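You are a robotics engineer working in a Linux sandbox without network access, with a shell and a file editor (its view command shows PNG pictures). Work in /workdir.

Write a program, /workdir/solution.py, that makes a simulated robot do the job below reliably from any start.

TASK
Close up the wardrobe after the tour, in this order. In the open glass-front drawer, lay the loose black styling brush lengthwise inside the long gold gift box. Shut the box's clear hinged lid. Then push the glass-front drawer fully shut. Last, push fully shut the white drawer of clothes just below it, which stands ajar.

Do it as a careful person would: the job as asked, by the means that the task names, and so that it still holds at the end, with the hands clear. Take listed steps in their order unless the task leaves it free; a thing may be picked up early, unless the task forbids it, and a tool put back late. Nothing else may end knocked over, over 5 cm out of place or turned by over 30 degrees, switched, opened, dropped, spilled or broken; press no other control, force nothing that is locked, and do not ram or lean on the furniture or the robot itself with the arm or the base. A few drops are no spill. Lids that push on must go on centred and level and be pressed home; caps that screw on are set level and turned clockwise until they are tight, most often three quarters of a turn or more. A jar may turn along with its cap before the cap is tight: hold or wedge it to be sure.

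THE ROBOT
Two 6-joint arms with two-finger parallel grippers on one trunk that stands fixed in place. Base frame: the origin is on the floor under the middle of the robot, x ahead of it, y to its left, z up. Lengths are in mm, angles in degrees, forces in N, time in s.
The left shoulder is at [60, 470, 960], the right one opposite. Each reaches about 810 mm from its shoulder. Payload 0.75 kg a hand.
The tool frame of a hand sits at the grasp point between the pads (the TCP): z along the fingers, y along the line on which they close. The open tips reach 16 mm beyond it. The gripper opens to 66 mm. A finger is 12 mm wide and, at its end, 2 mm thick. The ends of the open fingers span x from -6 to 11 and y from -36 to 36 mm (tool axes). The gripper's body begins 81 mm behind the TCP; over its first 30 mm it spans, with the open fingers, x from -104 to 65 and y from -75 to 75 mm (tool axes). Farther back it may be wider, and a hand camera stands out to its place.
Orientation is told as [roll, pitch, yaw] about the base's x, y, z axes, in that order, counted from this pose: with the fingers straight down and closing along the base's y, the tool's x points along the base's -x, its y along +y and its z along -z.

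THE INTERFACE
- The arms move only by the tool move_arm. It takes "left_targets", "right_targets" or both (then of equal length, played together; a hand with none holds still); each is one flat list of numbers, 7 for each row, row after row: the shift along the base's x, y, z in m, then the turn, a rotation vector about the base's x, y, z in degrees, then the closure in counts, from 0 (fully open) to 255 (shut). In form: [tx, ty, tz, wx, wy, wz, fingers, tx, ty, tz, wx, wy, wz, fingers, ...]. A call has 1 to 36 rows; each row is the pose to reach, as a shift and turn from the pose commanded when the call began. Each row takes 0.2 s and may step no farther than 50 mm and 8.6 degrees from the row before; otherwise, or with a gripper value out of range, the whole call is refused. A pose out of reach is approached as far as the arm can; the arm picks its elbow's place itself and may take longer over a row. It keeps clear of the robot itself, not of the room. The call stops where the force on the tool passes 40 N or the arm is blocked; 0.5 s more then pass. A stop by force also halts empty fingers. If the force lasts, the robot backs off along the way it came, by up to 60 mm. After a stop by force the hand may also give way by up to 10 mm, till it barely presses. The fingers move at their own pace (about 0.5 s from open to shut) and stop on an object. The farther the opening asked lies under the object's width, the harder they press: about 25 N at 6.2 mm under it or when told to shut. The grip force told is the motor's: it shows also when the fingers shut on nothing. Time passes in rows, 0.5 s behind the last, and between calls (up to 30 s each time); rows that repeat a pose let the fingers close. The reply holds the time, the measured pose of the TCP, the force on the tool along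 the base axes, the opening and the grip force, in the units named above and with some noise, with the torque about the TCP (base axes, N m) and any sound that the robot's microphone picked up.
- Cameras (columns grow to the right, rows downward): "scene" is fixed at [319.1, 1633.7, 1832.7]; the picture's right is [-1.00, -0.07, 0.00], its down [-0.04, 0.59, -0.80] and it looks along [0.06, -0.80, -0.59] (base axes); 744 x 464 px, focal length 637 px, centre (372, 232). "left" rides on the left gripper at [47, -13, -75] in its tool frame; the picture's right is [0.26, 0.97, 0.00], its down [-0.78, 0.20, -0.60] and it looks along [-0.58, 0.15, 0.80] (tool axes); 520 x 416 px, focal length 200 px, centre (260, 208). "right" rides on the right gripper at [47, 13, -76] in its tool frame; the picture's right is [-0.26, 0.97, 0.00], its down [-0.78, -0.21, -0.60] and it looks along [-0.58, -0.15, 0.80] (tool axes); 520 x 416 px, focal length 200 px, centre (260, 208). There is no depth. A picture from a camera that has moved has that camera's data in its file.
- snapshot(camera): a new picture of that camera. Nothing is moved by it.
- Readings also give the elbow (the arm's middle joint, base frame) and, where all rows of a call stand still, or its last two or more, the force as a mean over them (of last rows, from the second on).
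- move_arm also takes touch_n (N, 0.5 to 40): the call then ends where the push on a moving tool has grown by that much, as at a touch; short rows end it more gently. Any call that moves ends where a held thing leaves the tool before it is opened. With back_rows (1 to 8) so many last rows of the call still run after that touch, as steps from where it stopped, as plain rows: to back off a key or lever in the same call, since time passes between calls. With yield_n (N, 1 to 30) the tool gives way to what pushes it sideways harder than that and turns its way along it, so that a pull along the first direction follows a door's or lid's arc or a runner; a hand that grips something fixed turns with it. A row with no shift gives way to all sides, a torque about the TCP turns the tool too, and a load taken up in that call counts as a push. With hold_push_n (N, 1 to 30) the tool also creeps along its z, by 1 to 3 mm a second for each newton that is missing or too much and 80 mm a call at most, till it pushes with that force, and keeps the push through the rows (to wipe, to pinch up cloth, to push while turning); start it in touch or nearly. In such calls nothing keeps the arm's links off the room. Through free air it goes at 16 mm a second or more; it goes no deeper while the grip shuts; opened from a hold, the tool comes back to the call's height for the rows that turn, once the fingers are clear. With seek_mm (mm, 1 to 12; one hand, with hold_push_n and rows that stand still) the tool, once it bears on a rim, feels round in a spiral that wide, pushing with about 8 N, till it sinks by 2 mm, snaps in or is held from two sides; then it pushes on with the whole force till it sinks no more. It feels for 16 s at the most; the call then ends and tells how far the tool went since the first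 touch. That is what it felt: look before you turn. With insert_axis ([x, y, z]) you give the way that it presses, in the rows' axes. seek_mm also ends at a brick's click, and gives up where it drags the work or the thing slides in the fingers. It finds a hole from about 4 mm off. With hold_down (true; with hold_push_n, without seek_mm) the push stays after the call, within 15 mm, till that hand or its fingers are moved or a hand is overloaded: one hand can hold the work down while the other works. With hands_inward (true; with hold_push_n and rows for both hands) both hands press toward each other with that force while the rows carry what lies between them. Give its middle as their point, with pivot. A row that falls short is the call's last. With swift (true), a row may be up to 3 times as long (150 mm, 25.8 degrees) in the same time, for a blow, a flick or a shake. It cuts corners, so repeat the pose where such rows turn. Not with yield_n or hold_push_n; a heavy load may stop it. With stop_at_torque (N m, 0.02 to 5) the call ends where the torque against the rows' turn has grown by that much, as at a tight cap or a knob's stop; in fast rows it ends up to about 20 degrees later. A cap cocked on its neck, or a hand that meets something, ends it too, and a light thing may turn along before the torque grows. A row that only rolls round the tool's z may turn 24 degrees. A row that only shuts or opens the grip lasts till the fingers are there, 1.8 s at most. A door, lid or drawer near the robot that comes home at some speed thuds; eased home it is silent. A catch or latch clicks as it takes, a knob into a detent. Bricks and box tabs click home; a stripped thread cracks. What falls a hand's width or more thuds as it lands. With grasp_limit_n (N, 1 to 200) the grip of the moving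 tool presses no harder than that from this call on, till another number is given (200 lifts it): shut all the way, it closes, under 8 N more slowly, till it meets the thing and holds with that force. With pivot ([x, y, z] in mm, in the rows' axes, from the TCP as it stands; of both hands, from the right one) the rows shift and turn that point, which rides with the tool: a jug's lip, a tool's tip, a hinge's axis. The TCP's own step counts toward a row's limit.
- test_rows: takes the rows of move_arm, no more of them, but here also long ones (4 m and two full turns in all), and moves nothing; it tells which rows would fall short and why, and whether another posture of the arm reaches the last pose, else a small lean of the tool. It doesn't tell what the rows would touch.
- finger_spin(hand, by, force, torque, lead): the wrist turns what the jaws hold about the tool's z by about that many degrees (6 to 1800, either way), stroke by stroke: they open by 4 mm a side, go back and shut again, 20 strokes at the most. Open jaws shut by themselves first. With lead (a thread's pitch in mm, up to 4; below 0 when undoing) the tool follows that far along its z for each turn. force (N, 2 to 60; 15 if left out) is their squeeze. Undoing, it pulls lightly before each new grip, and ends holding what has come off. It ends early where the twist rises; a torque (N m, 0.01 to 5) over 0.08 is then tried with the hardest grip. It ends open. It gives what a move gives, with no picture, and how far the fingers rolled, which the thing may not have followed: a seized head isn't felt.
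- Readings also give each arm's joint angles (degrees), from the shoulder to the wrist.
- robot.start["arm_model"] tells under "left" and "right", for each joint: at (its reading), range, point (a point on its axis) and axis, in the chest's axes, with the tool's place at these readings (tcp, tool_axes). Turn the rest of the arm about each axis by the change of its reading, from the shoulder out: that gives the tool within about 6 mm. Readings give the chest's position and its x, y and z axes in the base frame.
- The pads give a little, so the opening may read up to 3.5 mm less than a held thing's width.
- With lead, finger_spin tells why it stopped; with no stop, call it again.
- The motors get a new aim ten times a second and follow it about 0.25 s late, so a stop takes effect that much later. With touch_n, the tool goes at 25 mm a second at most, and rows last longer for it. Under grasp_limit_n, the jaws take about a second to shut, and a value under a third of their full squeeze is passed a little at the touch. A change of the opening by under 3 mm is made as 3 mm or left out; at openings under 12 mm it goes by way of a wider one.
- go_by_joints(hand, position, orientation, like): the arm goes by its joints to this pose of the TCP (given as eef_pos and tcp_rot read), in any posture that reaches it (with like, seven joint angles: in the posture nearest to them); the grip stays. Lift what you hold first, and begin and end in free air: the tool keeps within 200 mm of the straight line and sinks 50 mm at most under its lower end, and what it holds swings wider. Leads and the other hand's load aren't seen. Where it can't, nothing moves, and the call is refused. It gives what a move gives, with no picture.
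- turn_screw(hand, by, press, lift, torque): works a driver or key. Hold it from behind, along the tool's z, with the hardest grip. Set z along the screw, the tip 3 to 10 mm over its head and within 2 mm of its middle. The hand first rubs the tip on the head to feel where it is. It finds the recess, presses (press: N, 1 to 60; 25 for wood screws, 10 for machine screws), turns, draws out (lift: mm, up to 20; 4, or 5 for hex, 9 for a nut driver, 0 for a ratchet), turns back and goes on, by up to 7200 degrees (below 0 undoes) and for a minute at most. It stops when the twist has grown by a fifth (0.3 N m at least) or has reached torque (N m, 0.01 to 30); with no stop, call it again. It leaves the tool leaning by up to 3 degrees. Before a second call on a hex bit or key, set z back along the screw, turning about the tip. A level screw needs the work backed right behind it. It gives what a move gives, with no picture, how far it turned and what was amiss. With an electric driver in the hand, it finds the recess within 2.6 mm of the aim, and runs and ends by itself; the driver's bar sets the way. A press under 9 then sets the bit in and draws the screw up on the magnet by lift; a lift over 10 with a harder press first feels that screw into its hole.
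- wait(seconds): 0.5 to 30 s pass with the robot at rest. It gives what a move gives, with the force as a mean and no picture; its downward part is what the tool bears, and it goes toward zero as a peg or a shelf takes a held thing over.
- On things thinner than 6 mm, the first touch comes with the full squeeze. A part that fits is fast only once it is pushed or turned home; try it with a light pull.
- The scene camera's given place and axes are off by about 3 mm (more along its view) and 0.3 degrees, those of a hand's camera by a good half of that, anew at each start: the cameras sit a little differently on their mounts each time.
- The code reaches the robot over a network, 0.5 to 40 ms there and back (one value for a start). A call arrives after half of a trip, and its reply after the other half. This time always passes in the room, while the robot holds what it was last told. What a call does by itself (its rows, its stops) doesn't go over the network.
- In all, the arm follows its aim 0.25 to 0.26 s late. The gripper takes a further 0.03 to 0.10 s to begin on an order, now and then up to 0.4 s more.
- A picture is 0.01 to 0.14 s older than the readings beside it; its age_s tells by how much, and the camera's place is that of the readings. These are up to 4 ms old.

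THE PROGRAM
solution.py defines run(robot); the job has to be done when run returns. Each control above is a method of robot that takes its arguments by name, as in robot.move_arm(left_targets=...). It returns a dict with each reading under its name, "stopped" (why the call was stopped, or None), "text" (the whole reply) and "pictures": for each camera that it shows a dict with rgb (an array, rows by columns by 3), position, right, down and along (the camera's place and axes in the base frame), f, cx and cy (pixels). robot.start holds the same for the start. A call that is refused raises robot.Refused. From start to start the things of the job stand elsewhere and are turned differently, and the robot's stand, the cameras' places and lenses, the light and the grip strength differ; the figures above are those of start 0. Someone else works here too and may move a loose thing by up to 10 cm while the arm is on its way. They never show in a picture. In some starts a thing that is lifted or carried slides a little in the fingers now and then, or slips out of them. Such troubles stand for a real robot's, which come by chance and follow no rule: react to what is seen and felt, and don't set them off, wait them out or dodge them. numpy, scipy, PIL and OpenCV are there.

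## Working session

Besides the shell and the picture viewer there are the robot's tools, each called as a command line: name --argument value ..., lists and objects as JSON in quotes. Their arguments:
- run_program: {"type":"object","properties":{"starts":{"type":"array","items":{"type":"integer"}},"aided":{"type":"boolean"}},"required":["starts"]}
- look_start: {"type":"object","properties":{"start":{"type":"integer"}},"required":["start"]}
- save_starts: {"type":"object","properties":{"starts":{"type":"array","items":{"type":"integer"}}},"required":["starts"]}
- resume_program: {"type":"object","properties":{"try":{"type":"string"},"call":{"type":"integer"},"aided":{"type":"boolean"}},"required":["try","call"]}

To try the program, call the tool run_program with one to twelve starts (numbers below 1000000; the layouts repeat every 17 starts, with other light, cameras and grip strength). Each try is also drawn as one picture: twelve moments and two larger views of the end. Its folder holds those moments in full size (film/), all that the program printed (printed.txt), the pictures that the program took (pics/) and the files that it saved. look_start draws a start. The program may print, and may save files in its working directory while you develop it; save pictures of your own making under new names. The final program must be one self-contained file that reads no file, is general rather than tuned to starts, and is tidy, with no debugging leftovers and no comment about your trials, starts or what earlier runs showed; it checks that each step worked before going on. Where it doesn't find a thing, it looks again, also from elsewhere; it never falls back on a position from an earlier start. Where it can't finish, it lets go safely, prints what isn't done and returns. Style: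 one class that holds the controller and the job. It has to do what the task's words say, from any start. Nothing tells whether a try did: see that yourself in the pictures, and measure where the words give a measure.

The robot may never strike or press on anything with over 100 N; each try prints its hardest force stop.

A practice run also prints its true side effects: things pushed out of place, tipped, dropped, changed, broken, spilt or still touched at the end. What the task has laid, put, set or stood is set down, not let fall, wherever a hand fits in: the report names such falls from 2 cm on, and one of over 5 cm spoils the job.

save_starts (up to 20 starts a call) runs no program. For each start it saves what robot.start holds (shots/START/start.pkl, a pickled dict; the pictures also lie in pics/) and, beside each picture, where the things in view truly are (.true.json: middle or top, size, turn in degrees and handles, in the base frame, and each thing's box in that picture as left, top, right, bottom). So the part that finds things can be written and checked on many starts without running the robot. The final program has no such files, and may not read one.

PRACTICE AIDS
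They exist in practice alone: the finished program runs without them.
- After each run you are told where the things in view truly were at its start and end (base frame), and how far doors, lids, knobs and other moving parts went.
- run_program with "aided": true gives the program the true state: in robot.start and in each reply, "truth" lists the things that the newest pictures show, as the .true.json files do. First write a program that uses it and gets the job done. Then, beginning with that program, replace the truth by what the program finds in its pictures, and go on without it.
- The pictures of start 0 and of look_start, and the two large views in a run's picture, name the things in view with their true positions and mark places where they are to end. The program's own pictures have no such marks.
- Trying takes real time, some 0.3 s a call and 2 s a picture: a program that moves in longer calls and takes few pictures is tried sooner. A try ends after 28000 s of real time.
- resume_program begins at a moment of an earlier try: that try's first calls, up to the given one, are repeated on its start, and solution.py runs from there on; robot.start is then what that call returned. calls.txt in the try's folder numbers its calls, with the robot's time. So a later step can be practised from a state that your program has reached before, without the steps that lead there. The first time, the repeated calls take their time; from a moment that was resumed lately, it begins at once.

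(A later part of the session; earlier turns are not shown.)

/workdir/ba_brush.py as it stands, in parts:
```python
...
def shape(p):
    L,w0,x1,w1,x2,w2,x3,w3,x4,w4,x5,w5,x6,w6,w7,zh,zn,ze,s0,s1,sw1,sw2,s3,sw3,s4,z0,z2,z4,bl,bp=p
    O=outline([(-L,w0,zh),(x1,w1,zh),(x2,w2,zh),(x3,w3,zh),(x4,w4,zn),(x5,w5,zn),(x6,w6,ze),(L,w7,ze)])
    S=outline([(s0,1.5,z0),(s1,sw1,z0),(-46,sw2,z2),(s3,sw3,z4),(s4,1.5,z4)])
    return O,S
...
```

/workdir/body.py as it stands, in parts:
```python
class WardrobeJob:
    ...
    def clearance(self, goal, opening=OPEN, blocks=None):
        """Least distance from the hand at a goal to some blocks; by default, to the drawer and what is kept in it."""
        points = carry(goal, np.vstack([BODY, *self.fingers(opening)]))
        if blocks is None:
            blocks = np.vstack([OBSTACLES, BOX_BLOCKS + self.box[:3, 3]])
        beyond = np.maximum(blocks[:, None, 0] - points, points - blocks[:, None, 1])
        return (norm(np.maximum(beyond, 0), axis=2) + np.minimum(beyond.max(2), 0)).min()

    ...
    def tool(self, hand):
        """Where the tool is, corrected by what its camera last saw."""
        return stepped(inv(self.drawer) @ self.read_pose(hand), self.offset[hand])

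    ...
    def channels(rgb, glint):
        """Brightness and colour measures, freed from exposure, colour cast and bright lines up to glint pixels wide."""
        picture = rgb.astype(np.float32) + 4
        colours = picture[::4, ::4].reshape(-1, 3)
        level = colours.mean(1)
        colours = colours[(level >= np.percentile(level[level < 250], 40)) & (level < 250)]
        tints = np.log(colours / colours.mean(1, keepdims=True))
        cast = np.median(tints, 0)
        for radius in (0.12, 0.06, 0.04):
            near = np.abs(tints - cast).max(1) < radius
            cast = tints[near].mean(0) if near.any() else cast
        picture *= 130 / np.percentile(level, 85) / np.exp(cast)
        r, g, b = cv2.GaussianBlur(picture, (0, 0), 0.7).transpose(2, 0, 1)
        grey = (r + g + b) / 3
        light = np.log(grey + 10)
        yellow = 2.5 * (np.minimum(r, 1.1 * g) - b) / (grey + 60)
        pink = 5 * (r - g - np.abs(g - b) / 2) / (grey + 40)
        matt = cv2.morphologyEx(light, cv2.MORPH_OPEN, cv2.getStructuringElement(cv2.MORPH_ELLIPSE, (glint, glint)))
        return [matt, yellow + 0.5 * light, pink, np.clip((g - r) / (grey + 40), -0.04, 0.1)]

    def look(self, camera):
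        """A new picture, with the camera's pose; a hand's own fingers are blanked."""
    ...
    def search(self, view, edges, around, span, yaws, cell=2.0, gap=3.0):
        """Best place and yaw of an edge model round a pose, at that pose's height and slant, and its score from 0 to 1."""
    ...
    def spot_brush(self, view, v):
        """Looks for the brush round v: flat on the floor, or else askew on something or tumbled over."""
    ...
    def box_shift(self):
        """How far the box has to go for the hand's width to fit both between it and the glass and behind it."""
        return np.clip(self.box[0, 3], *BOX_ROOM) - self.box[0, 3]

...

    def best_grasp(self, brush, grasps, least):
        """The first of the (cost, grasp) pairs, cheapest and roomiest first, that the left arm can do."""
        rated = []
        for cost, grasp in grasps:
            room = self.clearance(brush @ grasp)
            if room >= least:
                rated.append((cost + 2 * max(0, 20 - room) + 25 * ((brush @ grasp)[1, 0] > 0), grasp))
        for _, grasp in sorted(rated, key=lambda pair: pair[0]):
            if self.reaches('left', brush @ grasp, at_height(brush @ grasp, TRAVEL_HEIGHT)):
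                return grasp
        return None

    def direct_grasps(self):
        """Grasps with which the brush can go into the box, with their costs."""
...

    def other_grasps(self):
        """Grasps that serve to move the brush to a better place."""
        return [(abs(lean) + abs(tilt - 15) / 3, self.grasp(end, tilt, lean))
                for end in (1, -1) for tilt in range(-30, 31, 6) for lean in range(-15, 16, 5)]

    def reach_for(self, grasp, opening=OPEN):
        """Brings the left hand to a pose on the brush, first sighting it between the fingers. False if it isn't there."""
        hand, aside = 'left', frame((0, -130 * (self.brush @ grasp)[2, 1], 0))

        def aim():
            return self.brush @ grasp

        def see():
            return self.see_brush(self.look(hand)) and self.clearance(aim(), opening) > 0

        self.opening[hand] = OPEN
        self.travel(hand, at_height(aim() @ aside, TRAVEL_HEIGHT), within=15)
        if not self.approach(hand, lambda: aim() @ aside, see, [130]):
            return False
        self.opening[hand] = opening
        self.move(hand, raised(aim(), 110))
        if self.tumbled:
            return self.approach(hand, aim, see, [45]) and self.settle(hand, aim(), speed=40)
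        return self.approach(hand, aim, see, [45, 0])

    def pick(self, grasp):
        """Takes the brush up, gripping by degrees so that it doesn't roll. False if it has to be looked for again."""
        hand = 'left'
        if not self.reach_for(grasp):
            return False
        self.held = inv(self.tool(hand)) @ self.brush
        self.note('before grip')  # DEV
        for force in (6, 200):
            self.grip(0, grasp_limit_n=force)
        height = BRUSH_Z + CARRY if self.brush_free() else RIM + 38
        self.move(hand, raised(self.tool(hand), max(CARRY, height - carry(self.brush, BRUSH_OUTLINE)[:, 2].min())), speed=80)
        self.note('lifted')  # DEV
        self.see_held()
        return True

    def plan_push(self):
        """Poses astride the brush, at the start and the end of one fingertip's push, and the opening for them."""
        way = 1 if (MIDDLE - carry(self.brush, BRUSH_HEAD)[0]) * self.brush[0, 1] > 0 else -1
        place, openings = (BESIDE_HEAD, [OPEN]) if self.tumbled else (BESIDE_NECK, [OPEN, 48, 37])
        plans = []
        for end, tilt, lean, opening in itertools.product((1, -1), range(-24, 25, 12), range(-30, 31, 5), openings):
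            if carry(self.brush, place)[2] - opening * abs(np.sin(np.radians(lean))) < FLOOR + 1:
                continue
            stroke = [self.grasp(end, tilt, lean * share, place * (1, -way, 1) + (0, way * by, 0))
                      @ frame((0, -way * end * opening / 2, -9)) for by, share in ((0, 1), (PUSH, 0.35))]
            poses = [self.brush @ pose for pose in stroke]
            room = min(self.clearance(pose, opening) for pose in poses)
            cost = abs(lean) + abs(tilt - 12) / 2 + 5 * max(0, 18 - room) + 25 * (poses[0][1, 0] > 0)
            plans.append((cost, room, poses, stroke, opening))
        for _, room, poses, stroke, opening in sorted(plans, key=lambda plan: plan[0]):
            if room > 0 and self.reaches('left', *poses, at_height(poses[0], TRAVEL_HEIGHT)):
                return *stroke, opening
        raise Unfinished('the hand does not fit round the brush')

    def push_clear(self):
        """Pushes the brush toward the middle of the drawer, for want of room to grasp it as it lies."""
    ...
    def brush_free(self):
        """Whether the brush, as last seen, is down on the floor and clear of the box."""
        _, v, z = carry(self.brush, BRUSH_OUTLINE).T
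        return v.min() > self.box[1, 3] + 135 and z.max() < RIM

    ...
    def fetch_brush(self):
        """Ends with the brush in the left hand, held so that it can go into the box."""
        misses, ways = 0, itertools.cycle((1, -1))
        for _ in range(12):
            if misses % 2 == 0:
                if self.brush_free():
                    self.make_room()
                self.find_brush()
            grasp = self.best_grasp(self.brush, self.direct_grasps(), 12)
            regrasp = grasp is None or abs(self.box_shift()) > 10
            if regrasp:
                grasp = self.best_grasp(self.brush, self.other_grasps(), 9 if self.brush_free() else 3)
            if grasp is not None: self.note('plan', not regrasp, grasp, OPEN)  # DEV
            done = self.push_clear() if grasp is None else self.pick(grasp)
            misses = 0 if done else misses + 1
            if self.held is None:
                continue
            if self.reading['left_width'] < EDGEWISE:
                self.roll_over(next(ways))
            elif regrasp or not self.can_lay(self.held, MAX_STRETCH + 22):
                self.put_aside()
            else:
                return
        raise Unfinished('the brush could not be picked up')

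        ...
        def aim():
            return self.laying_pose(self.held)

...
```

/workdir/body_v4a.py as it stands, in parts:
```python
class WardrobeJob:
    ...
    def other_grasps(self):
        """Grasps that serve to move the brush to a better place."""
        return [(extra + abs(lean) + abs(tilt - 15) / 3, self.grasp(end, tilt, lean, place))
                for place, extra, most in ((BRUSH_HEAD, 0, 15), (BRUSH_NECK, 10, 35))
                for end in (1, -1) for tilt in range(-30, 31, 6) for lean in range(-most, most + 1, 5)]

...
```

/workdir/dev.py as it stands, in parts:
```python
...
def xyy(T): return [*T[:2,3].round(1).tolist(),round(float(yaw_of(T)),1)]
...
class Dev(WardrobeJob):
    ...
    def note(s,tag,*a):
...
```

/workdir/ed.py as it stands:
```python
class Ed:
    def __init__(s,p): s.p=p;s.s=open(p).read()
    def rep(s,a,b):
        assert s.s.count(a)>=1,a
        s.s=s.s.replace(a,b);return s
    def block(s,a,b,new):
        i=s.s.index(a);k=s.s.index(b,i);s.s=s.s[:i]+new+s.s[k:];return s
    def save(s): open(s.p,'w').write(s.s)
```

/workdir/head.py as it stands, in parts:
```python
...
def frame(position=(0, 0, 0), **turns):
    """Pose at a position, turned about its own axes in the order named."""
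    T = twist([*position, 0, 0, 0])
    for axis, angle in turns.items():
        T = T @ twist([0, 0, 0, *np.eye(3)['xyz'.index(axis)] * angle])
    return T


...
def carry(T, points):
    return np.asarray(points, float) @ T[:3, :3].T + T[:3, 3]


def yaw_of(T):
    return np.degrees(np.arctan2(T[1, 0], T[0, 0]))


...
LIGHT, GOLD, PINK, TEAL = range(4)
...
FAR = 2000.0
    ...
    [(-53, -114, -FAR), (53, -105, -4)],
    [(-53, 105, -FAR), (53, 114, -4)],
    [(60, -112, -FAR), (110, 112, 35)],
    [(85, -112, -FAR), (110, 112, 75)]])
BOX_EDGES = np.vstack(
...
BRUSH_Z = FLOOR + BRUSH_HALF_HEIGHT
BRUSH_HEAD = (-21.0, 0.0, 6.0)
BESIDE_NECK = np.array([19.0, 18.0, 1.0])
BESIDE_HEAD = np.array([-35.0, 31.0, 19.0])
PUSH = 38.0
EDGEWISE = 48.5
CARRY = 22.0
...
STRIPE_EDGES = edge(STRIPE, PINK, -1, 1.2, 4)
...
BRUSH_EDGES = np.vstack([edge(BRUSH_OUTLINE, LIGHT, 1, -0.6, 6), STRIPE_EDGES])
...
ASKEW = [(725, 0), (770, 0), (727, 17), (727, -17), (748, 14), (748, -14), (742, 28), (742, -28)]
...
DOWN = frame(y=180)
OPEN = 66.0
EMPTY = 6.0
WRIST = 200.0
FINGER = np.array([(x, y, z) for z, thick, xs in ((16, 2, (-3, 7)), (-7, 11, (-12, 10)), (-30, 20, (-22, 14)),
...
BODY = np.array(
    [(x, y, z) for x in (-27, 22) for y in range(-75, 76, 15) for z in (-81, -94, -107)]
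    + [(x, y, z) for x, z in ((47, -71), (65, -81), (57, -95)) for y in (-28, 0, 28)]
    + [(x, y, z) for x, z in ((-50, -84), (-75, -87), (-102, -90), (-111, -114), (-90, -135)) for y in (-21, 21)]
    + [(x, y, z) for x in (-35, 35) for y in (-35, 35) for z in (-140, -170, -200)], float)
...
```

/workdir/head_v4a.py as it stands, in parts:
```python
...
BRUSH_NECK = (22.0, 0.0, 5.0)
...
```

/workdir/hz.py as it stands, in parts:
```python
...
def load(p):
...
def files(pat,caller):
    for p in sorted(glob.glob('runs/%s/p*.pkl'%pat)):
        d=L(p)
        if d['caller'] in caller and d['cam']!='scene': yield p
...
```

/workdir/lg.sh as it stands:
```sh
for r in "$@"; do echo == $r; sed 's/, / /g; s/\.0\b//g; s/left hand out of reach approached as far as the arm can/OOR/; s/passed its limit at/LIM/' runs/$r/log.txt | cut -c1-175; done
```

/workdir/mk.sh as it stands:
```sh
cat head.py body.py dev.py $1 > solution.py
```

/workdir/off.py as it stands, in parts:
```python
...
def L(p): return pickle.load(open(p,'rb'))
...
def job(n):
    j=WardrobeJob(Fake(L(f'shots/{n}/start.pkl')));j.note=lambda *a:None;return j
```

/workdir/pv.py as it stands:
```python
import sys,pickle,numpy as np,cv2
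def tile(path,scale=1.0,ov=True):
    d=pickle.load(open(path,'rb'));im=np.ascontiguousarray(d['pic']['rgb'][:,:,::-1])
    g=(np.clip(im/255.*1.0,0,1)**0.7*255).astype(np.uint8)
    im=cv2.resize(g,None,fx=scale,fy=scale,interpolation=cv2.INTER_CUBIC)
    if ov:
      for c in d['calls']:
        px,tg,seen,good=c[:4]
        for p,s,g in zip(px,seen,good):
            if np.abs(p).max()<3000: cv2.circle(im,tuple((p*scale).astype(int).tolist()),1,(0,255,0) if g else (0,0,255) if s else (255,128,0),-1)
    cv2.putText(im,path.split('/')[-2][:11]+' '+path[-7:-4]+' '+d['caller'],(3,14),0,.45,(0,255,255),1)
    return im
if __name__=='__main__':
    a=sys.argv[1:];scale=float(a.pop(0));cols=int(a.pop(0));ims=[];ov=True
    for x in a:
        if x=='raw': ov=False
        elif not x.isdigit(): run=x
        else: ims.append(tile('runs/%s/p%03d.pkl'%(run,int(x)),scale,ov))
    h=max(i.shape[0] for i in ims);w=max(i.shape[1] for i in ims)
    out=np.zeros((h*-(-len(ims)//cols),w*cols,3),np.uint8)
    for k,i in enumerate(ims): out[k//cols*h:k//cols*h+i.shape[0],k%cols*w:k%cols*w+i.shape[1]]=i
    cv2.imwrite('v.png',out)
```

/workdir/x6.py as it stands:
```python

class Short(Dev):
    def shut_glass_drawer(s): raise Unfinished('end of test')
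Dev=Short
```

```bash
cd /workdir && python pv.py 1.0 3 038_start25 15 16 && cp v.png v1.png && python pv.py 1.0 3 038_start8 28 29 33 && python -c "
import cv2,numpy as np
a=cv2.imread('v1.png');b=cv2.imread('v.png');print(a.shape,b.shape)
W=max(a.shape[1],b.shape[1]);f=lambda x:np.pad(x,((0,0),(0,W-x.shape[1]),(0,0)))
cv2.imwrite('v.png',np.vstack([f(a),f(b)]))"
```

```text
(416, 1560, 3) (416, 1560, 3)
```

View /workdir/v.png

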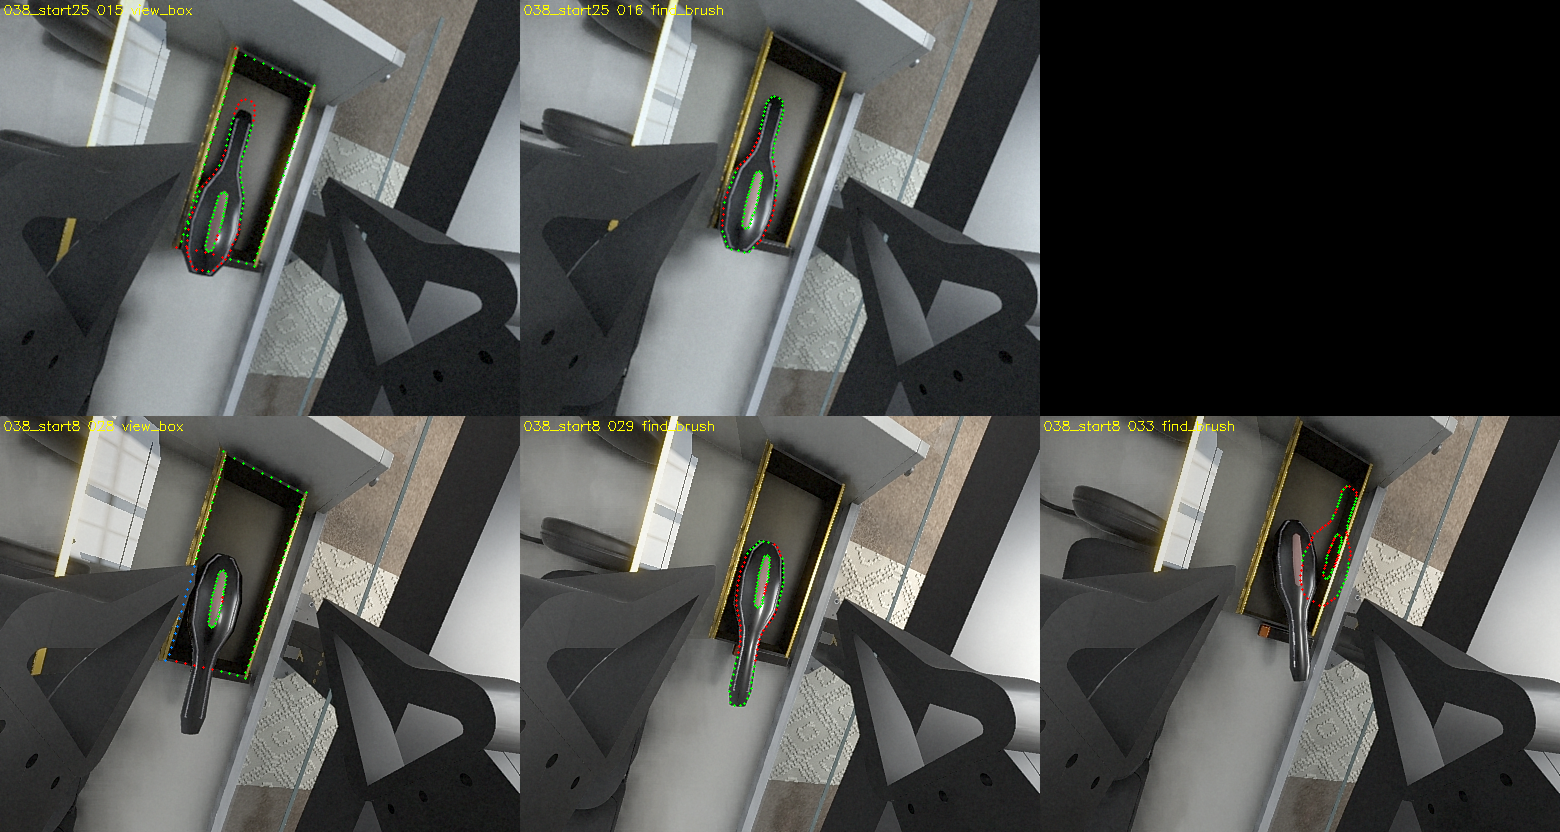

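```bash
cd /workdir && cat ev9.py; cat off.py
```

```text
from hz import *
import sys
NARROW=edge(BRUSH_OUTLINE*(1,0.66,1),LIGHT,1,-0.6,6)
k=0
for pat in ('013_start32','022*','024_start36','027*'):
  for p in files(pat,('find_brush',)):
    j,d=load(p);t=d['T']['styling brush']['tilt']
    k+=1
    if t<5 and k%4: continue
    view=j.look('left');v=j.tool('left')[1,3];out=[]
    if abs(d['brush'][1,3]-v)>150: continue
    for e,z,pitch in ((BRUSH_EDGES,705,0),(OUTLINE_EDGES,691,5),(NARROW,705,0)):
        b,s=j.search(view,e,frame((110,v,z),y=pitch),(100,170),range(0,360,5))
        st=[j.search(view,STRIPE_EDGES,b,(r,r),[yaw_of(b)])[1] for r in (12,6)]
        out.append('%.2f st %.2f %.2f e%3d %4d'%(s,*st,norm((b-d['brush'])[:2,3]),yaw_of(inv(b)@d['brush'])))
    print(d['name'],'t%3d'%t,' | '.join(out))
import pickle,sys,glob,numpy as np,cv2
exec(open('head.py').read()+open('body.py').read()+open('dev.py').read())
from mont import mont
def L(p): return pickle.load(open(p,'rb'))
class Fake:
    Refused=Exception
    def __init__(s,start): s.start=start
    def snapshot(s,camera): return {'pictures':{camera:s.pic or s.start['pictures'][camera]}}
    pic=None
def job(n):
    j=WardrobeJob(Fake(L(f'shots/{n}/start.pkl')));j.note=lambda *a:None;return j
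```

```bash
cd /workdir && cat hz.py; cat ev8.py
```

```text
from off import *
import time
np.set_printoptions(precision=1,suppress=True,linewidth=200)
_J={}
def load(p):
    d=L(p);n=int(p.split('start')[1].split('/')[0])
    if n%17 not in _J: _J[n%17]=job(n%17)
    j=_J[n%17];j.reading=d['reading'];j.robot.pic=d['pic']
    for k,v in d['state'].items(): setattr(j,k,dict(v) if isinstance(v,dict) else v)
    if np.shape(j.offset['left'])==(4,4):
        j.offset={h:(step_between(inv(j.drawer)@j.read_pose(h),inv(j.drawer)@j.read_pose(h)@o) if d['state']['located'][h] else np.zeros(6)) for h,o in j.offset.items()}
    T=d['T'];b=T['gift box'];r=T.get('styling brush')
    d['box']=inv(d['TD'])@frame([*b['centre'][:2],RIM],z=b['yaw']%180-90);d['brush']=r and inv(d['TD'])@frame(r['centre'],z=r['yaw'])
    d['name']=p.split('/')[1].replace('_start','_')+'_'+p[-7:-4]
    return j,d
def files(pat,caller):
    for p in sorted(glob.glob('runs/%s/p*.pkl'%pat)):
        d=L(p)
        if d['caller'] in caller and d['cam']!='scene': yield p
def overlay(d,dbgs,text=''):
    im=np.ascontiguousarray(d['pic']['rgb'][:,:,::-1]);im=((im/255.)**0.7*255).astype(np.uint8)
    for c in dbgs:
        for p,s,g in zip(c[0],c[2],c[3]):
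            if np.abs(p).max()<3000: cv2.circle(im,tuple(p.astype(int).tolist()),1,(0,255,0) if g else (0,0,255) if s else (255,128,0),-1)
    cv2.putText(im,d['name']+' '+text,(3,14),0,.45,(0,255,255),1);return im
from hz import *
def seq(run,ns,show=None):
    j=None;out=[]
    for k,n in enumerate(ns):
        keep=j and (j.brush,dict(j.offset),j.askew,j.tumbled,j.brush_edges)
        j,d=load('runs/%s/p%03d.pkl'%(run,n));j.note=lambda *a:None
        if keep:
            j.brush,off,j.askew,j.tumbled,j.brush_edges=keep
            if j.offset['left'].any(): j.offset=off
        v=j.look('left')
        if k==0:
            ok=j.spot_brush(v,j.tool('left')[1,3])
        else: ok=j.see_brush(v)
        b=j.brush;g=v['dbg'][3]
        out.append('%s %4.0f %4.0f %3.0f y%3.0f p%3.0f sh%.2f'%(('A' if j.askew else 'f')+('T%d'%(j.brush_edges is TUMBLED_EDGES[1]) if j.tumbled else ''),*(carry(b,BRUSH_HEAD)-carry(d['brush'],BRUSH_HEAD))[:2],b[2,3]-d['brush'][2,3],yaw_of(inv(d['brush'])@b),-np.degrees(np.arcsin(b[2,0])),g.sum()/v['dbg'][2].sum()) if ok else 'FAIL')
        if show is not None: show.append(overlay(d,[v['dbg']]))
    print(run[-7:],ns[0],'t%d'%d['T']['styling brush']['tilt'],' | '.join(out),j.offset['left'].round())
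if __name__=='__main__':
    ims=[]
    for r,ns in (('022_start25',(14,15,16,17)),('022_start17',(13,14,15,16)),('022_start17',(20,21,22,23)),('022_start17',(27,28,29,30)),('022_start27',(31,32,33,34)),('013_start32',(14,15,16)),('024_start36',(21,22,23)),('024_start36',(24,25,26)),('027_start36',(47,)),('027_start36',(53,54,55)),('027_start42',(55,)),('027_start42',(56,)),('027_start42',(60,61))): seq(r,ns,ims)
    pickle.dump(ims,open('ims.pk','wb'))
```

```bash
cd /workdir && cat > ev10.py <<'EOF'
from hz import *
import os
if not os.path.exists('ask.pk'):
    ps=[]
    for p in files('0[1-9]*',('find_brush','view_box')):
        d=L(p);t=d['T'].get('styling brush')
        if d['cam']=='left' and t and t['centre'][2]>712 and 5<t['tilt']<50: ps.append(p)
    pickle.dump(ps,open('ask.pk','wb'))
for p in L('ask.pk'):
    j,d=load(p);view=j.look('left');out=[]
    for k in (0,1,3):
        E=np.vstack([BRUSH_EDGES]+[STRIPE_EDGES]*k)
        c=[j.search(view,E,frame((110,max(d['brush'][1,3],-280),z),y=pi),(100,170),range(0,360,5)) for z,pi in ASKEW]
        ok=lambda b:norm((b-d['brush'])[:2,3])<45 and abs(yaw_of(inv(b)@d['brush']))<20
        g=max([s for b,s in c if ok(b)],default=0);w=max([s for b,s in c if not ok(b)],default=0)
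        out.append('%.2f/%.2f'%(g,w))
    print(d['name'],'t%d'%d['T']['styling brush']['tilt'],xyy(d['brush']),*out,flush=True)
EOF
time python ev10.py
```

```text
022_17_012 t20 [117.1, -170.8, -75.8] 0.78/0.63 0.82/0.71 0.86/0.80
022_17_013 t20 [117.1, -170.8, -75.8] 0.77/0.66 0.81/0.74 0.85/0.82
022_17_019 t23 [103.8, -190.1, -100.8] 0.68/0.67 0.75/0.75 0.82/0.83
022_17_020 t23 [103.8, -190.1, -100.8] 0.69/0.59 0.75/0.68 0.81/0.77
022_25_013 t19 [109.7, -161.3, -91.6] 0.65/0.59 0.71/0.67 0.79/0.77
022_25_014 t19 [109.7, -161.3, -91.6] 0.74/0.62 0.79/0.70 0.84/0.79
022_25_018 t19 [109.7, -161.3, -91.6] 0.74/0.59 0.79/0.68 0.85/0.77
022_25_021 t19 [109.7, -161.3, -91.6] 0.73/0.58 0.78/0.66 0.84/0.77
022_25_024 t19 [109.7, -161.3, -91.6] 0.73/0.57 0.78/0.66 0.83/0.76
022_25_028 t19 [109.7, -161.3, -91.6] 0.72/0.58 0.77/0.67 0.82/0.77
022_25_032 t19 [109.7, -161.3, -91.6] 0.74/0.60 0.79/0.67 0.84/0.76
022_25_035 t19 [109.7, -161.3, -91.6] 0.73/0.59 0.78/0.67 0.83/0.75
022_25_038 t19 [109.7, -161.3, -91.6] 0.74/0.59 0.79/0.66 0.84/0.77
038_25_015 t20 [110.1, -306.4, -89.6] 0.64/0.42 0.72/0.00 0.81/0.00
038_25_016 t20 [110.1, -306.4, -89.6] 0.65/0.43 0.72/0.00 0.81/0.00
038_3_019 t21 [107.2, -178.4, -94.2] 0.67/0.62 0.73/0.70 0.80/0.79
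038_3_020 t21 [107.2, -178.4, -94.2] 0.77/0.58 0.81/0.64 0.84/0.74
038_3_032 t23 [102.8, -189.2, -101.2] 0.66/0.60 0.71/0.65 0.78/0.72
038_3_033 t23 [102.8, -189.2, -101.2] 0.66/0.54 0.72/0.60 0.80/0.68
038_8_021 t18 [102.1, -152.9, -87.6] 0.70/0.62 0.74/0.70 0.81/0.79
038_8_022 t18 [102.1, -152.9, -87.6] 0.81/0.58 0.83/0.69 0.88/0.78
038_8_028 t14 [97.4, -255.8, 94.4] 0.57/0.50 0.67/0.00 0.78/0.00
038_8_029 t14 [97.4, -255.8, 94.4] 0.51/0.51 0.62/0.58 0.74/0.71
038_8_033 t13 [77.2, -259.9, 109.4] 0.47/0.47 0.50/0.57 0.63/0.70
real	5m0.140s
user	4m49.967s
sys	0m1.310s
```

```bash
cd /workdir && cat > ev11.py <<'EOF'
from hz import *
ims=[]
for p in L('ask.pk')[-3:]:
    j,d=load(p);view=j.look('left');out=[];P=view['maps'][PINK]
    ims.append(np.hstack([np.clip(np.nan_to_num(P)*128+128,0,255),np.clip((np.nan_to_num(view['maps'][LIGHT])-2.8)*110,0,255)]).astype(np.uint8))
    for lo in (-9,0):
        view['maps'][PINK]=np.maximum(P,lo)
        c=[j.search(view,BRUSH_EDGES,frame((110,max(d['brush'][1,3],-280),z),y=pi),(100,170),range(0,360,5)) for z,pi in ASKEW]
        ok=lambda b:norm((b-d['brush'])[:2,3])<45 and abs(yaw_of(inv(b)@d['brush']))<20
        print(d['name'],lo,' '.join('%.2f%s'%(s,'*' if ok(b) else ' ') for b,s in c))
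cv2.imwrite('v.png',ims[-1])
EOF
time python ev11.py
```

```text
038_8_028 -9 0.49* 0.47* 0.50  0.48* 0.43* 0.57* 0.45  0.47*
038_8_028 0 0.49* 0.47* 0.44  0.48* 0.41* 0.57* 0.39  0.47*
038_8_029 -9 0.48  0.47* 0.47  0.49  0.48* 0.51* 0.50  0.51 
038_8_029 0 0.43  0.46* 0.43  0.41  0.47* 0.51* 0.46  0.45 
038_8_033 -9 0.43  0.47* 0.44  0.44  0.43* 0.45  0.47  0.44 
038_8_033 0 0.37  0.46* 0.39* 0.38  0.39* 0.38  0.44  0.40 
real	0m17.418s
user	0m17.433s
sys	0m0.042s
```

View /workdir/v.png

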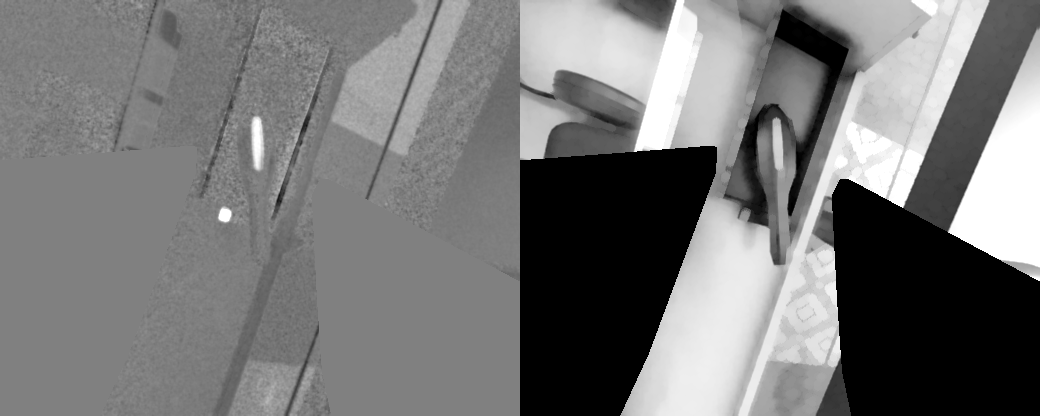

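```bash
cd /workdir && python - <<'EOF'
from ed import Ed
e=Ed('head.py')
e.rep("""    [(-53, 105, -FAR), (53, 114, -4)],
    [(60, -112, -FAR), (110, 112, 35)],
    [(85, -112, -FAR), (110, 112, 75)]])""","""    [(-53, 105, -FAR), (53, 114, -4)],
    *([(47 + 0.8 * z, -112, -FAR), (110, 112, z)] for z in range(5, 76, 10))])""")
e.rep("BRUSH_HEAD = (-21.0, 0.0, 6.0)\n","BRUSH_HEAD = (-21.0, 0.0, 6.0)\nBRUSH_NECK = (26.0, 0.0, 7.0)\n")
e.rep("EDGEWISE = 48.5","EDGEWISE = (29.0, 48.5)")
e.rep("OPEN = 66.0\n","OPEN = 66.0\nNARROW = 35.0\n")
e.save()
e=Ed('body.py')
e.rep("return [matt, yellow + 0.5 * light, pink, np","return [matt, yellow + 0.5 * light, np.maximum(pink, -0.04), np")
e.rep("def best_grasp(self, brush, grasps, least):","def best_grasp(self, brush, grasps, least, opening=OPEN):")
e.rep("room = self.clearance(brush @ grasp)\n","room = self.clearance(brush @ grasp, opening)\n")
e.rep("def other_grasps(self):","def other_grasps(self, place=BRUSH_HEAD):")
e.rep("abs(tilt - 15) / 3, self.grasp(end, tilt, lean))","abs(tilt - 15) / 3, self.grasp(end, tilt, lean, place))")
e.rep("def pick(self, grasp):","def pick(self, grasp, opening=OPEN):")
e.rep("if not self.reach_for(grasp):","if not self.reach_for(grasp, opening):")
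e.rep("[OPEN, 48, 37]","[OPEN, 48, NARROW]")
e.block("            grasp = self.best_grasp(self.brush, self.direct_grasps(), 12)\n","            misses = 0 if done",
"""            grasp, opening, direct = self.choose_grasp()
            if grasp is not None: self.note('plan', direct, grasp, opening)  # DEV
            done = self.push_clear() if grasp is None else self.pick(grasp, opening)
""")
e.rep("if self.reading['left_width'] < EDGEWISE:","if EDGEWISE[0] < self.reading['left_width'] < EDGEWISE[1]:")
e.rep("elif regrasp or not","elif not direct or not")
e.rep("    def reach_for(self",'''    def choose_grasp(self):
        """A grasp on the brush as it lies, or None; the opening for it, and whether it will do for the box."""
        grasp = self.best_grasp(self.brush, self.direct_grasps(), 12)
        if grasp is not None and abs(self.box_shift()) < 10:
            return grasp, OPEN, True
        grasp = self.best_grasp(self.brush, self.other_grasps(), 9 if self.brush_free() else 3)
        if grasp is not None or self.brush_free():
            return grasp, OPEN, False
        return self.best_grasp(self.brush, self.other_grasps(BRUSH_NECK), 0, NARROW), NARROW, False

    def reach_for(self''')
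e.save()
EOF
cat > t6.py <<'EOF'
from hz import *
for p in L('ask.pk')[-10:]:
    j,d=load(p)
    if d['caller']!='find_brush': continue
    ok=j.spot_brush(j.look('left'),max(d['brush'][1,3],-280));g,o,di=j.choose_grasp()
    print(d['name'],ok,j.askew,j.tumbled,xyy(j.brush),xyy(d['brush']),'z %.0f %.0f'%(j.brush[2,3],d['brush'][2,3]),o,di,g is not None and 'end %d tilt %.0f lean %.0f room %.0f'%(np.sign(g[0,0]),np.degrees(np.arcsin(g[0,2]))*np.sign(g[0,0]),np.degrees(np.arcsin(g[2,1])),j.clearance(j.brush@g,o)))
    if d['name'] in ('038_25_016','038_8_029'):
        b=j.brush;row=[]
        for du in range(-18,19,6):
            j.brush=b.copy();j.brush[0,3]=j.box[0,3]+du;g,o,di=j.choose_grasp();row.append('%d:%s'%(du,'-' if g is None else '%d/%.0f'%(o,j.clearance(j.brush@g,o))))
        print('   ',*row)
EOF
python t6.py
```

```text
038_25_016 True True False [107.7, -297.5, -90.3] [110.1, -306.4, -89.6] z 739 740 35.0 False False
    -18:- -12:- -6:- 0:- 6:- 12:- 18:-
038_3_020 True True False [108.5, -182.3, -93.0] [107.2, -178.4, -94.2] z 740 733 66.0 False end 1 tilt 12 lean -5 room 22
038_3_033 True True False [101.4, -190.7, -100.0] [102.8, -189.2, -101.2] z 735 736 66.0 False end 1 tilt 12 lean -5 room 19
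038_8_022 True True False [114.5, -147.2, -95.6] [102.1, -152.9, -87.6] z 726 729 66.0 True end -1 tilt 30 lean 3 room 20
038_8_029 True True False [100.9, -249.7, 92.4] [97.4, -255.8, 94.4] z 748 744 35.0 False end -1 tilt 18 lean -0 room 9
    -18:35/9 -12:35/9 -6:66/4 0:66/8 6:35/9 12:35/9 18:35/9
038_8_033 True True False [77.6, -235.4, 106.1] [77.2, -259.9, 109.4] z 777 743 66.0 True end -1 tilt 30 lean 9 room 20
```

```bash
cd /workdir && python - <<'EOF'
from ed import Ed
e=Ed('body.py')
e.block('        """Grasps that serve to move','    def choose_grasp','''        """Grasps that serve to move the brush to a better place, with the hand's body clear of it."""
        grasps = [(abs(lean) + abs(tilt - 15) / 3, self.grasp(end, tilt, lean, place))
                  for end in (1, -1) for tilt in range(-30, 55 if self.askew else 31, 6) for lean in range(-15, 16, 5)]
        return [(cost, grasp) for cost, grasp in grasps if all(z > 25 or abs(x) > 105 for x, _, z in carry(grasp, BODY))]

''')
e.save()
EOF
python t6.py; python - <<'EOF'
from hz import *
j=job(0);g=j.other_grasps();print(len(g),2*11*7)
print(sorted({(int(np.sign(x[0,0])),round(np.degrees(np.arcsin(x[0,2]))*np.sign(x[0,0]))) for c,x in g if abs(x[2,1])<.01}))
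EOF
```

```text
038_25_016 True True False [107.7, -297.5, -90.3] [110.1, -306.4, -89.6] z 739 740 35.0 False False
    -18:66/7 -12:66/7 -6:66/4 0:66/10 6:66/4 12:- 18:-
038_3_020 True True False [108.5, -182.3, -93.0] [107.2, -178.4, -94.2] z 740 733 66.0 False end 1 tilt 12 lean -5 room 22
038_3_033 True True False [101.4, -190.7, -100.0] [102.8, -189.2, -101.2] z 735 736 66.0 False end 1 tilt 12 lean -5 room 19
038_8_022 True True False [114.5, -147.2, -95.6] [102.1, -152.9, -87.6] z 726 729 66.0 True end -1 tilt 30 lean 3 room 20
038_8_029 True True False [100.9, -249.7, 92.4] [97.4, -255.8, 94.4] z 748 744 35.0 False end -1 tilt 18 lean -0 room 9
    -18:35/9 -12:35/9 -6:66/4 0:66/8 6:35/9 12:35/9 18:35/9
038_8_033 True True False [77.6, -235.4, 106.1] [77.2, -259.9, 109.4] z 777 743 66.0 True end -1 tilt 30 lean 9 room 20
154 154
[(-1, -30), (-1, -24), (-1, -18), (-1, -12), (-1, -6), (-1, 0), (-1, 6), (-1, 12), (-1, 18), (-1, 24), (-1, 30), (1, -30), (1, -24), (1, -18), (1, -12), (1, -6), (1, 0), (1, 6), (1, 12), (1, 18), (1, 24), (1, 30)]
```

```bash
cd /workdir && python - <<'EOF'
from ed import Ed
e=Ed('body.py')
e.block('        grasp = self.best_grasp(self.brush, self.other_grasps(), 9 if','    def reach_for','''        cramped = [(BRUSH_HEAD, OPEN, 3), (BRUSH_NECK, NARROW, 0), (BRUSH_HEAD, OPEN, -4)]
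        for place, opening, least in [(BRUSH_HEAD, OPEN, 9)] if self.brush_free() else cramped:
            grasp = self.best_grasp(self.brush, self.other_grasps(place), least, opening)
            if grasp is not None:
                break
        return grasp, opening, False

''')
e.rep("self.clearance(aim(), opening) > 0\n","self.clearance(aim(), opening) > least\n")
e.rep("""        hand, aside = 'left', frame((0, -130 * (self.brush @ grasp)[2, 1], 0))
""","""        hand, aside = 'left', frame((0, -130 * (self.brush @ grasp)[2, 1], 0))
        least = min(0, self.clearance(self.brush @ grasp, opening) - 5)
""")
e.save()
EOF
python t6.py | head -2; grep -n -B1 -A1 "left the tool\|" /dev/null; tail -12 runs/038_start25/calls.txt | cut -c1-120; grep -n "" runs/038_start8/calls.txt | sed -n 108,120p | cut -c1-100
```

```text
038_25_016 True True False [107.7, -297.5, -90.3] [110.1, -306.4, -89.6] z 739 740 66.0 False end 1 tilt 36 lean -5 room 1
    -18:66/7 -12:66/7 -6:66/4 0:66/10 6:66/4 12:66/1 18:66/-2
52 62.1 s snapshot
53 63.7 s move_arm
54 63.7 s snapshot
55 65.2 s move_arm
56 67.3 s move_arm
57 68.5 s move_arm
58 70.0 s move_arm
59 71.7 s move_arm
60 72.4 s move_arm
61 72.4 s snapshot
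62 73.5 s move_arm
63 73.5 s snapshot
108:108 143.4 s move_arm
109:109 144.9 s move_arm
110:110 146.6 s move_arm
111:111 147.6 s move_arm
112:112 147.6 s snapshot
113:113 148.7 s move_arm
114:114 148.7 s snapshot
115:115 153.6 s move_arm
116:116 154.4 s move_arm
117:117 154.4 s snapshot
118:118 155.2 s move_arm
119:119 156.8 s move_arm
120:120 157.5 s move_arm
```

```bash
cd /workdir && sh mk.sh x6.py
```

```text
(no output)
```

resume_program --try "038_start25" --call 60 --aided true

```text
start 25: the program ran to its end; ended at 174 s after 90 calls; force stops 0; side effects: none; picture: runs/039_start25/film.png
truly, at the start (base frame, mm): styling brush middle [322.0, 278.0, 705.0], turned -94.0 degrees; gift box middle [326.0, -100.0, 717.0], turned -88.0 degrees; gift box lid middle [389.0, -98.0, 794.0], turned to 110.0 degrees (shut 0.0, open 130.0); glass-front drawer middle [531.0, 243.0, 709.0], slid to 360.0 (shut 0.0, open 420.0); mascara tube middle [323.0, 27.0, 694.0], turned -87.0 degrees; microphone case middle [524.0, 453.0, 781.0], turned -84.0 degrees; battery case middle [494.0, 106.0, 728.0], turned -87.0 degrees; headphones middle [589.0, -100.0, 722.0], turned -88.0 degrees; memory card case middle [396.0, 517.0, 708.0], turned -88.0 degrees; ring light case middle [594.0, 461.0, 723.0], turned -88.0 degrees; rolled socks middle [791.0, 304.0, 905.0], turned -59.0 degrees; rolled socks middle [787.0, 414.0, 905.0], turned -66.0 degrees; camera middle [658.0, 148.0, 730.0], turned -78.0 degrees; rolled socks middle [782.0, 524.0, 905.0], turned -73.0 degrees
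truly, at the end (base frame, mm): styling brush middle [356.0, -97.0, 725.0], turned -88.0 degrees; gift box middle [357.0, -101.0, 717.0], turned -89.0 degrees; gift box lid middle [356.0, -102.0, 749.0], turned to -0.0 degrees (shut 0.0, open 130.0); glass-front drawer middle [531.0, 243.0, 709.0], slid to 360.0 (shut 0.0, open 420.0); mascara tube middle [323.0, 27.0, 694.0], turned -87.0 degrees; headphones middle [589.0, -100.0, 722.0], turned -88.0 degrees; battery case middle [494.0, 106.0, 728.0], turned -87.0 degrees; microphone case middle [526.0, 452.0, 781.0], turned -83.0 degrees; memory card case middle [396.0, 517.0, 708.0], turned -88.0 degrees; filter wallet middle [299.0, 606.0, 689.0], turned -88.0 degrees; plug charger middle [714.0, 1.0, 698.0], turned -58.0 degrees; ring light case middle [595.0, 461.0, 723.0], turned -87.0 degrees; camera middle [658.0, 148.0, 730.0], turned -78.0 degrees
truly, parts that move: gift box lid turns from 0 (shut) to 130 (open) degrees: 110 at the start, -0 to 130 on the way, -0 at the end; glass-front drawer slides from 0 (shut) to 420 (open) mm: 360 at the start, 360 to 360 on the way, 360 at the end
Stopped: end of test. Not done: shutting the glass-front drawer, shutting the white drawer.
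PLAN direct False end 1.0 x -27 tilt 36 lean -10 room 7
PLAN direct True end 1.0 x -26 tilt 30 lean -3 room 12
```

resume_program --try "038_start8" --call 111 --aided true

```text
start 8: the program ran to its end; ended at 356 s after 195 calls; force stops 1, the hardest at 40 N; side effects: lip gloss was pushed out of place; gold box was pushed out of place; picture: runs/040_start8/film.png
truly, at the start (base frame, mm): styling brush middle [322.0, 278.0, 705.0], turned -94.0 degrees; gift box middle [326.0, -100.0, 717.0], turned -87.0 degrees; gift box lid middle [389.0, -98.0, 794.0], turned to 110.0 degrees (shut 0.0, open 130.0); glass-front drawer middle [531.0, 243.0, 709.0], slid to 360.0 (shut 0.0, open 420.0); mascara tube middle [323.0, 28.0, 694.0], turned -86.0 degrees; headphones middle [589.0, -100.0, 722.0], turned -87.0 degrees; battery case middle [494.0, 106.0, 728.0], turned -86.0 degrees; microphone case middle [524.0, 453.0, 781.0], turned -83.0 degrees; memory card case middle [396.0, 517.0, 708.0], turned -87.0 degrees
truly, at the end (base frame, mm): styling brush middle [359.0, 6.0, 725.0], turned -87.0 degrees; gift box middle [356.0, 4.0, 717.0], turned -87.0 degrees; gift box lid middle [355.0, 2.0, 749.0], turned to -0.0 degrees (shut 0.0, open 130.0); glass-front drawer middle [531.0, 243.0, 709.0], slid to 360.0 (shut 0.0, open 420.0); sweater drawer middle [762.0, 253.0, 523.0], slid to 90.0 (shut 0.0, open 420.0); mascara tube middle [306.0, 137.0, 694.0], turned -88.0 degrees; battery case middle [494.0, 106.0, 728.0], turned -86.0 degrees; headphones middle [589.0, -100.0, 722.0], turned -87.0 degrees; camera middle [658.0, 148.0, 730.0], turned -77.0 degrees; plug charger middle [714.0, 1.0, 698.0], turned -57.0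 degrees
truly, parts that move: gift box lid turns from 0 (shut) to 130 (open) degrees: 110 at the start, -0 to 130 on the way, -0 at the end; glass-front drawer slides from 0 (shut) to 420 (open) mm: 360 at the start, 360 to 360 on the way, 360 at the end; sock drawer slides from 0 (shut) to 420 (open) mm: 0 at the start, 0 to 0 on the way, 0 at the end; sweater drawer slides from 0 (shut) to 420 (open) mm: 90 at the start, 90 to 90 on the way, 90 at the end
Stopped: end of test. Not done: shutting the glass-front drawer, shutting the white drawer.
PLAN direct False end 1.0 x -27 tilt 42 lean -5 room 6
PLAN direct False end 1.0 x -28 tilt 54 lean -0 room -4
PLAN direct False end -1.0 x 30 tilt 18 lean -0 room 9
PLAN direct False end -1.0 x -18 tilt 6 lean -10 room 15
PLAN direct False end -1.0 x -18 tilt 6 lean -10 room 14
PLAN direct True end 1.0 x -26 tilt 25 lean 9 room 12
PLAN direct True end 1.0 x -26 tilt 25 lean -0 room 20
```

```bash
cd /workdir && sh lg.sh 040_start8 | sed -E 's/ q \[[^]]*\]//; s/ off \[[^]]*\]//' | head -48 | cut -c1-160
```

```text
== 040_start8
  2 l box z881 sc 0.39 gl 0.058 sh 0.95 [89.3 -335.9 -1.4] true [88.9 -332.5 -0.6] ends 16
LIE 0.36 0.48
  3 l brush z901 sc 0.48 gl 0.060 sh 0.47 [98.6 -311.9 -88.9] true [97.4 -255.8 94.4] z 742 p 26 r 0 tz 744 t14
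PLAN direct False end 1 x -27 tilt 42 lean -5 room 6
  4 l brush z899 sc 0.99 gl 0.067 sh 1.00 [104.4 -340.3 -86.1] true [97.4 -255.8 94.4] z 732 p 26 r 2 tz 744 t14
PLAN direct False end 1 x -28 tilt 54 lean -0 room -4
  5 l brush z888 sc 1.00 gl 0.058 sh 0.91 [103.2 -337.8 -87.3] true [97.4 -255.8 94.4] z 726 p 24 r 1 tz 744 t14
  6 l brush z791 sc 1.00 gl 0.000 sh 1.00 [101.9 -337.7 -87.4] true [97.4 -255.8 94.4] z 722 p 23 r 1 tz 744 t14
  !! 169.5 left [367.3 -86.4 753.3] [1.3 -1.2 1.1] row 3 (left hand):  LIM 40 N (the r []
  7 l brush z760 sc 1.00 gl 0.000 sh 0.97 [112.4 -345 -89.9] true [113.2 -261.5 92.4] z 726 p 23 r 1 tz 748 t14
LIE 0.43 0.59
  8 l brush z899 sc 0.59 gl 0.061 sh 0.64 [100.2 -250.4 92] true [96.4 -255.8 94.4] z 748 p -17 r -1 tz 743 t13
PLAN direct False end -1 x 30 tilt 18 lean -0 room 9
  9 l brush z905 sc 0.68 gl 0.068 sh 0.92 [96.6 -249.6 91.4] true [96.4 -255.8 94.4] z 747 p -18 r -0 tz 743 t13
 10 l brush z813 sc 0.47 gl 0.002 sh 1.00 [96 -251.1 91.3] true [96.4 -255.8 94.4] z 750 p -16 r -0 tz 743 t13
 11 l brush z771 sc 0.42 gl 0.000 sh 1.00 [95.3 -253.9 89.7] true [96.4 -255.8 94.4] z 747 p -17 r -3 tz 743 t13
  > before grip 191.2 [95.5 -229 767] F [10.2 -17.8 -7.4] w 35.2 box [85.1 -328.3 -0.6] t0 lid 130 brush [96.4 -255.8 94.4 743] t13
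  > lifted 195.6 [96.7 -231 825] F [-2.2 0.5 -10.8] w 24.8 box [86.1 -328.4 -0.6] t0 lid 130 brush [98.8 -247.9 92.4 790] t59
 12 held sh 0.44 w 24.8 [2.3 -2.1 -0.7 2.6 0.1 0.6]
 13 held sh 0.88 w 23.2 [-8.9 2.5 0.9 -3.3 -0.4 -1.4]
  > released 205.2 [109.8 16.6 717.9] F [-7.8 2.7 6.8] w 66 box [99.7 -227.9 0.4] t0 lid 130 brush [127.3 -18.9 95.4 705] t0
 14 l brush z896 sc 0.80 gl 0.047 sh 0.87 [126.2 -13 91.7] true [127.3 -18.9 95.4] 
PLAN direct False end -1 x -18 tilt 6 lean -10 room 15
 15 l brush z847 sc 0.85 gl 0.020 sh 0.90 [125.9 -16.6 91.4] true [127.3 -18.9 95.4] 
 16 l brush z762 sc 0.79 gl 0.000 sh 0.86 [125.8 -17.7 91.3] true [127.3 -18.9 95.4] 
 17 l brush z716 sc 0.74 gl 0.000 sh 0.83 [125.6 -18.7 91.4] true [127.3 -18.9 95.4] 
  > before grip 216.8 [125.2 -36.4 717.5] F [-7.8 11 6.4] w 66 box [99.7 -227.9 0.4] t0 lid 130 brush [127.3 -18.9 95.4 705] t0
  > lifted 221 [122 -35.1 734.1] F [8.2 -10.1 -13.1] w 52.4 box [99.7 -227.9 0.4] t0 lid 130 brush [122.3 -17.7 94.4 721] t1
 18 held sh 0.95 w 52.4 [1 -0.2 0.9 -0.5 -0.8 -0.1]
 19 held sh 0.95 w 52.4 [0 -0.1 0.6 -0 0.1 0]
  > released 227 [115.2 -39 719.8] F [-10 8.1 6.5] w 66 box [99.5 -230.9 0.4] t0 lid 130 brush [118.1 -22.5 98.4 705] t0
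 20 l brush z898 sc 0.82 gl 0.052 sh 0.84 [127.3 -16.4 91.4] true [118.1 -22.5 98.4] 
PLAN direct False end -1 x -18 tilt 6 lean -10 room 14
 21 l brush z846 sc 0.86 gl 0.022 sh 0.91 [121.1 -23.5 91] true [118.1 -22.5 98.4] 
 22 l brush z762 sc 0.82 gl 0.000 sh 0.94 [120.8 -24.4 90.9] true [118.1 -22.5 98.4] 
 23 l brush z716 sc 0.79 gl 0.000 sh 0.93 [120.6 -25 90.9] true [118.1 -22.5 98.4] 
  > before grip 240.1 [120.3 -43.1 718] F [-5.1 7.4 2.6] w 66 box [99.5 -230.9 0.4] t0 lid 130 brush [118.1 -22.5 98.4 705] t0
  > lifted 244.3 [116.9 -41.4 734.4] F [9 -9 -13.9] w 52.4 box [99.5 -230.9 0.4] t0 lid 130 brush [114.1 -21.3 97.4 721] t1
 24 held sh 0.95 w 52.4 [-0.2 -0.5 0.1 -0.2 0.5 0.3]
 25 held sh 0.97 w 52.4 [-0.1 0.1 -0 -0.4 0 0]
  > released 250.1 [115.6 -37.8 721.1] F [-7.9 9.8 6.2] w 66 box [99.5 -230.9 0.4] t0 lid 130 brush [112.3 -17.2 97.4 705] t0
 26 l brush z900 sc 0.84 gl 0.051 sh 0.83 [123.9 -9.1 91.3] true [112.3 -17.2 97.4] 
PLAN direct True end 1 x -26 tilt 25 lean 9 room 12
 27 l brush z840 sc 0.77 gl 0.001 sh 0.88 [123.7 -9.7 91.2] true [112.3 -17.2 97.4] 
 28 l brush z762 sc 0.78 gl 0.000 sh 0.83 [123.4 -10.5 91.1] true [112.3 -17.2 97.4] 
 29 l brush z719 sc 0.70 gl 0.000 sh 0.58 [123.9 -11.5 91.1] true [112.3 -17.2 97.4] 
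  > before grip 267.7 [122.6 -36.7 715.7] F [-9 13.8 5.6] w 66 box [99.5 -230.9 0.4] t0 lid 130 brush [112.3 -17.2 97.4 705] t0
```

```bash
cd /workdir && python pv.py 1.0 3 040_start8 3 8 12 && cat > t7.py <<'EOF'
from hz import *
for p in ('runs/040_start8/p003.pkl','runs/040_start8/p008.pkl'):
    j,d=load(p);view=j.look('left');print(j.tool('left')[:3,3])
    c=[j.search(view,BRUSH_EDGES,frame((110,-256,z),y=pi),(100,170),range(0,360,5)) for z,pi in ASKEW]
    ok=lambda b:norm((b-d['brush'])[:2,3])<45 and abs(yaw_of(inv(b)@d['brush']))<20
    print(d['name'],' '.join('%.2f%s'%(s,'*' if ok(b) else ' ') for b,s in c))
EOF
python t7.py
```

```text
[ 108.7 -182.1  893.1]
040_8_003 0.35  0.35* 0.39  0.37* 0.39  0.45* 0.48  0.45 
[ 110.1 -280.4  888.6]
040_8_008 0.47  0.52* 0.45  0.47  0.53* 0.59* 0.50  0.52*
```

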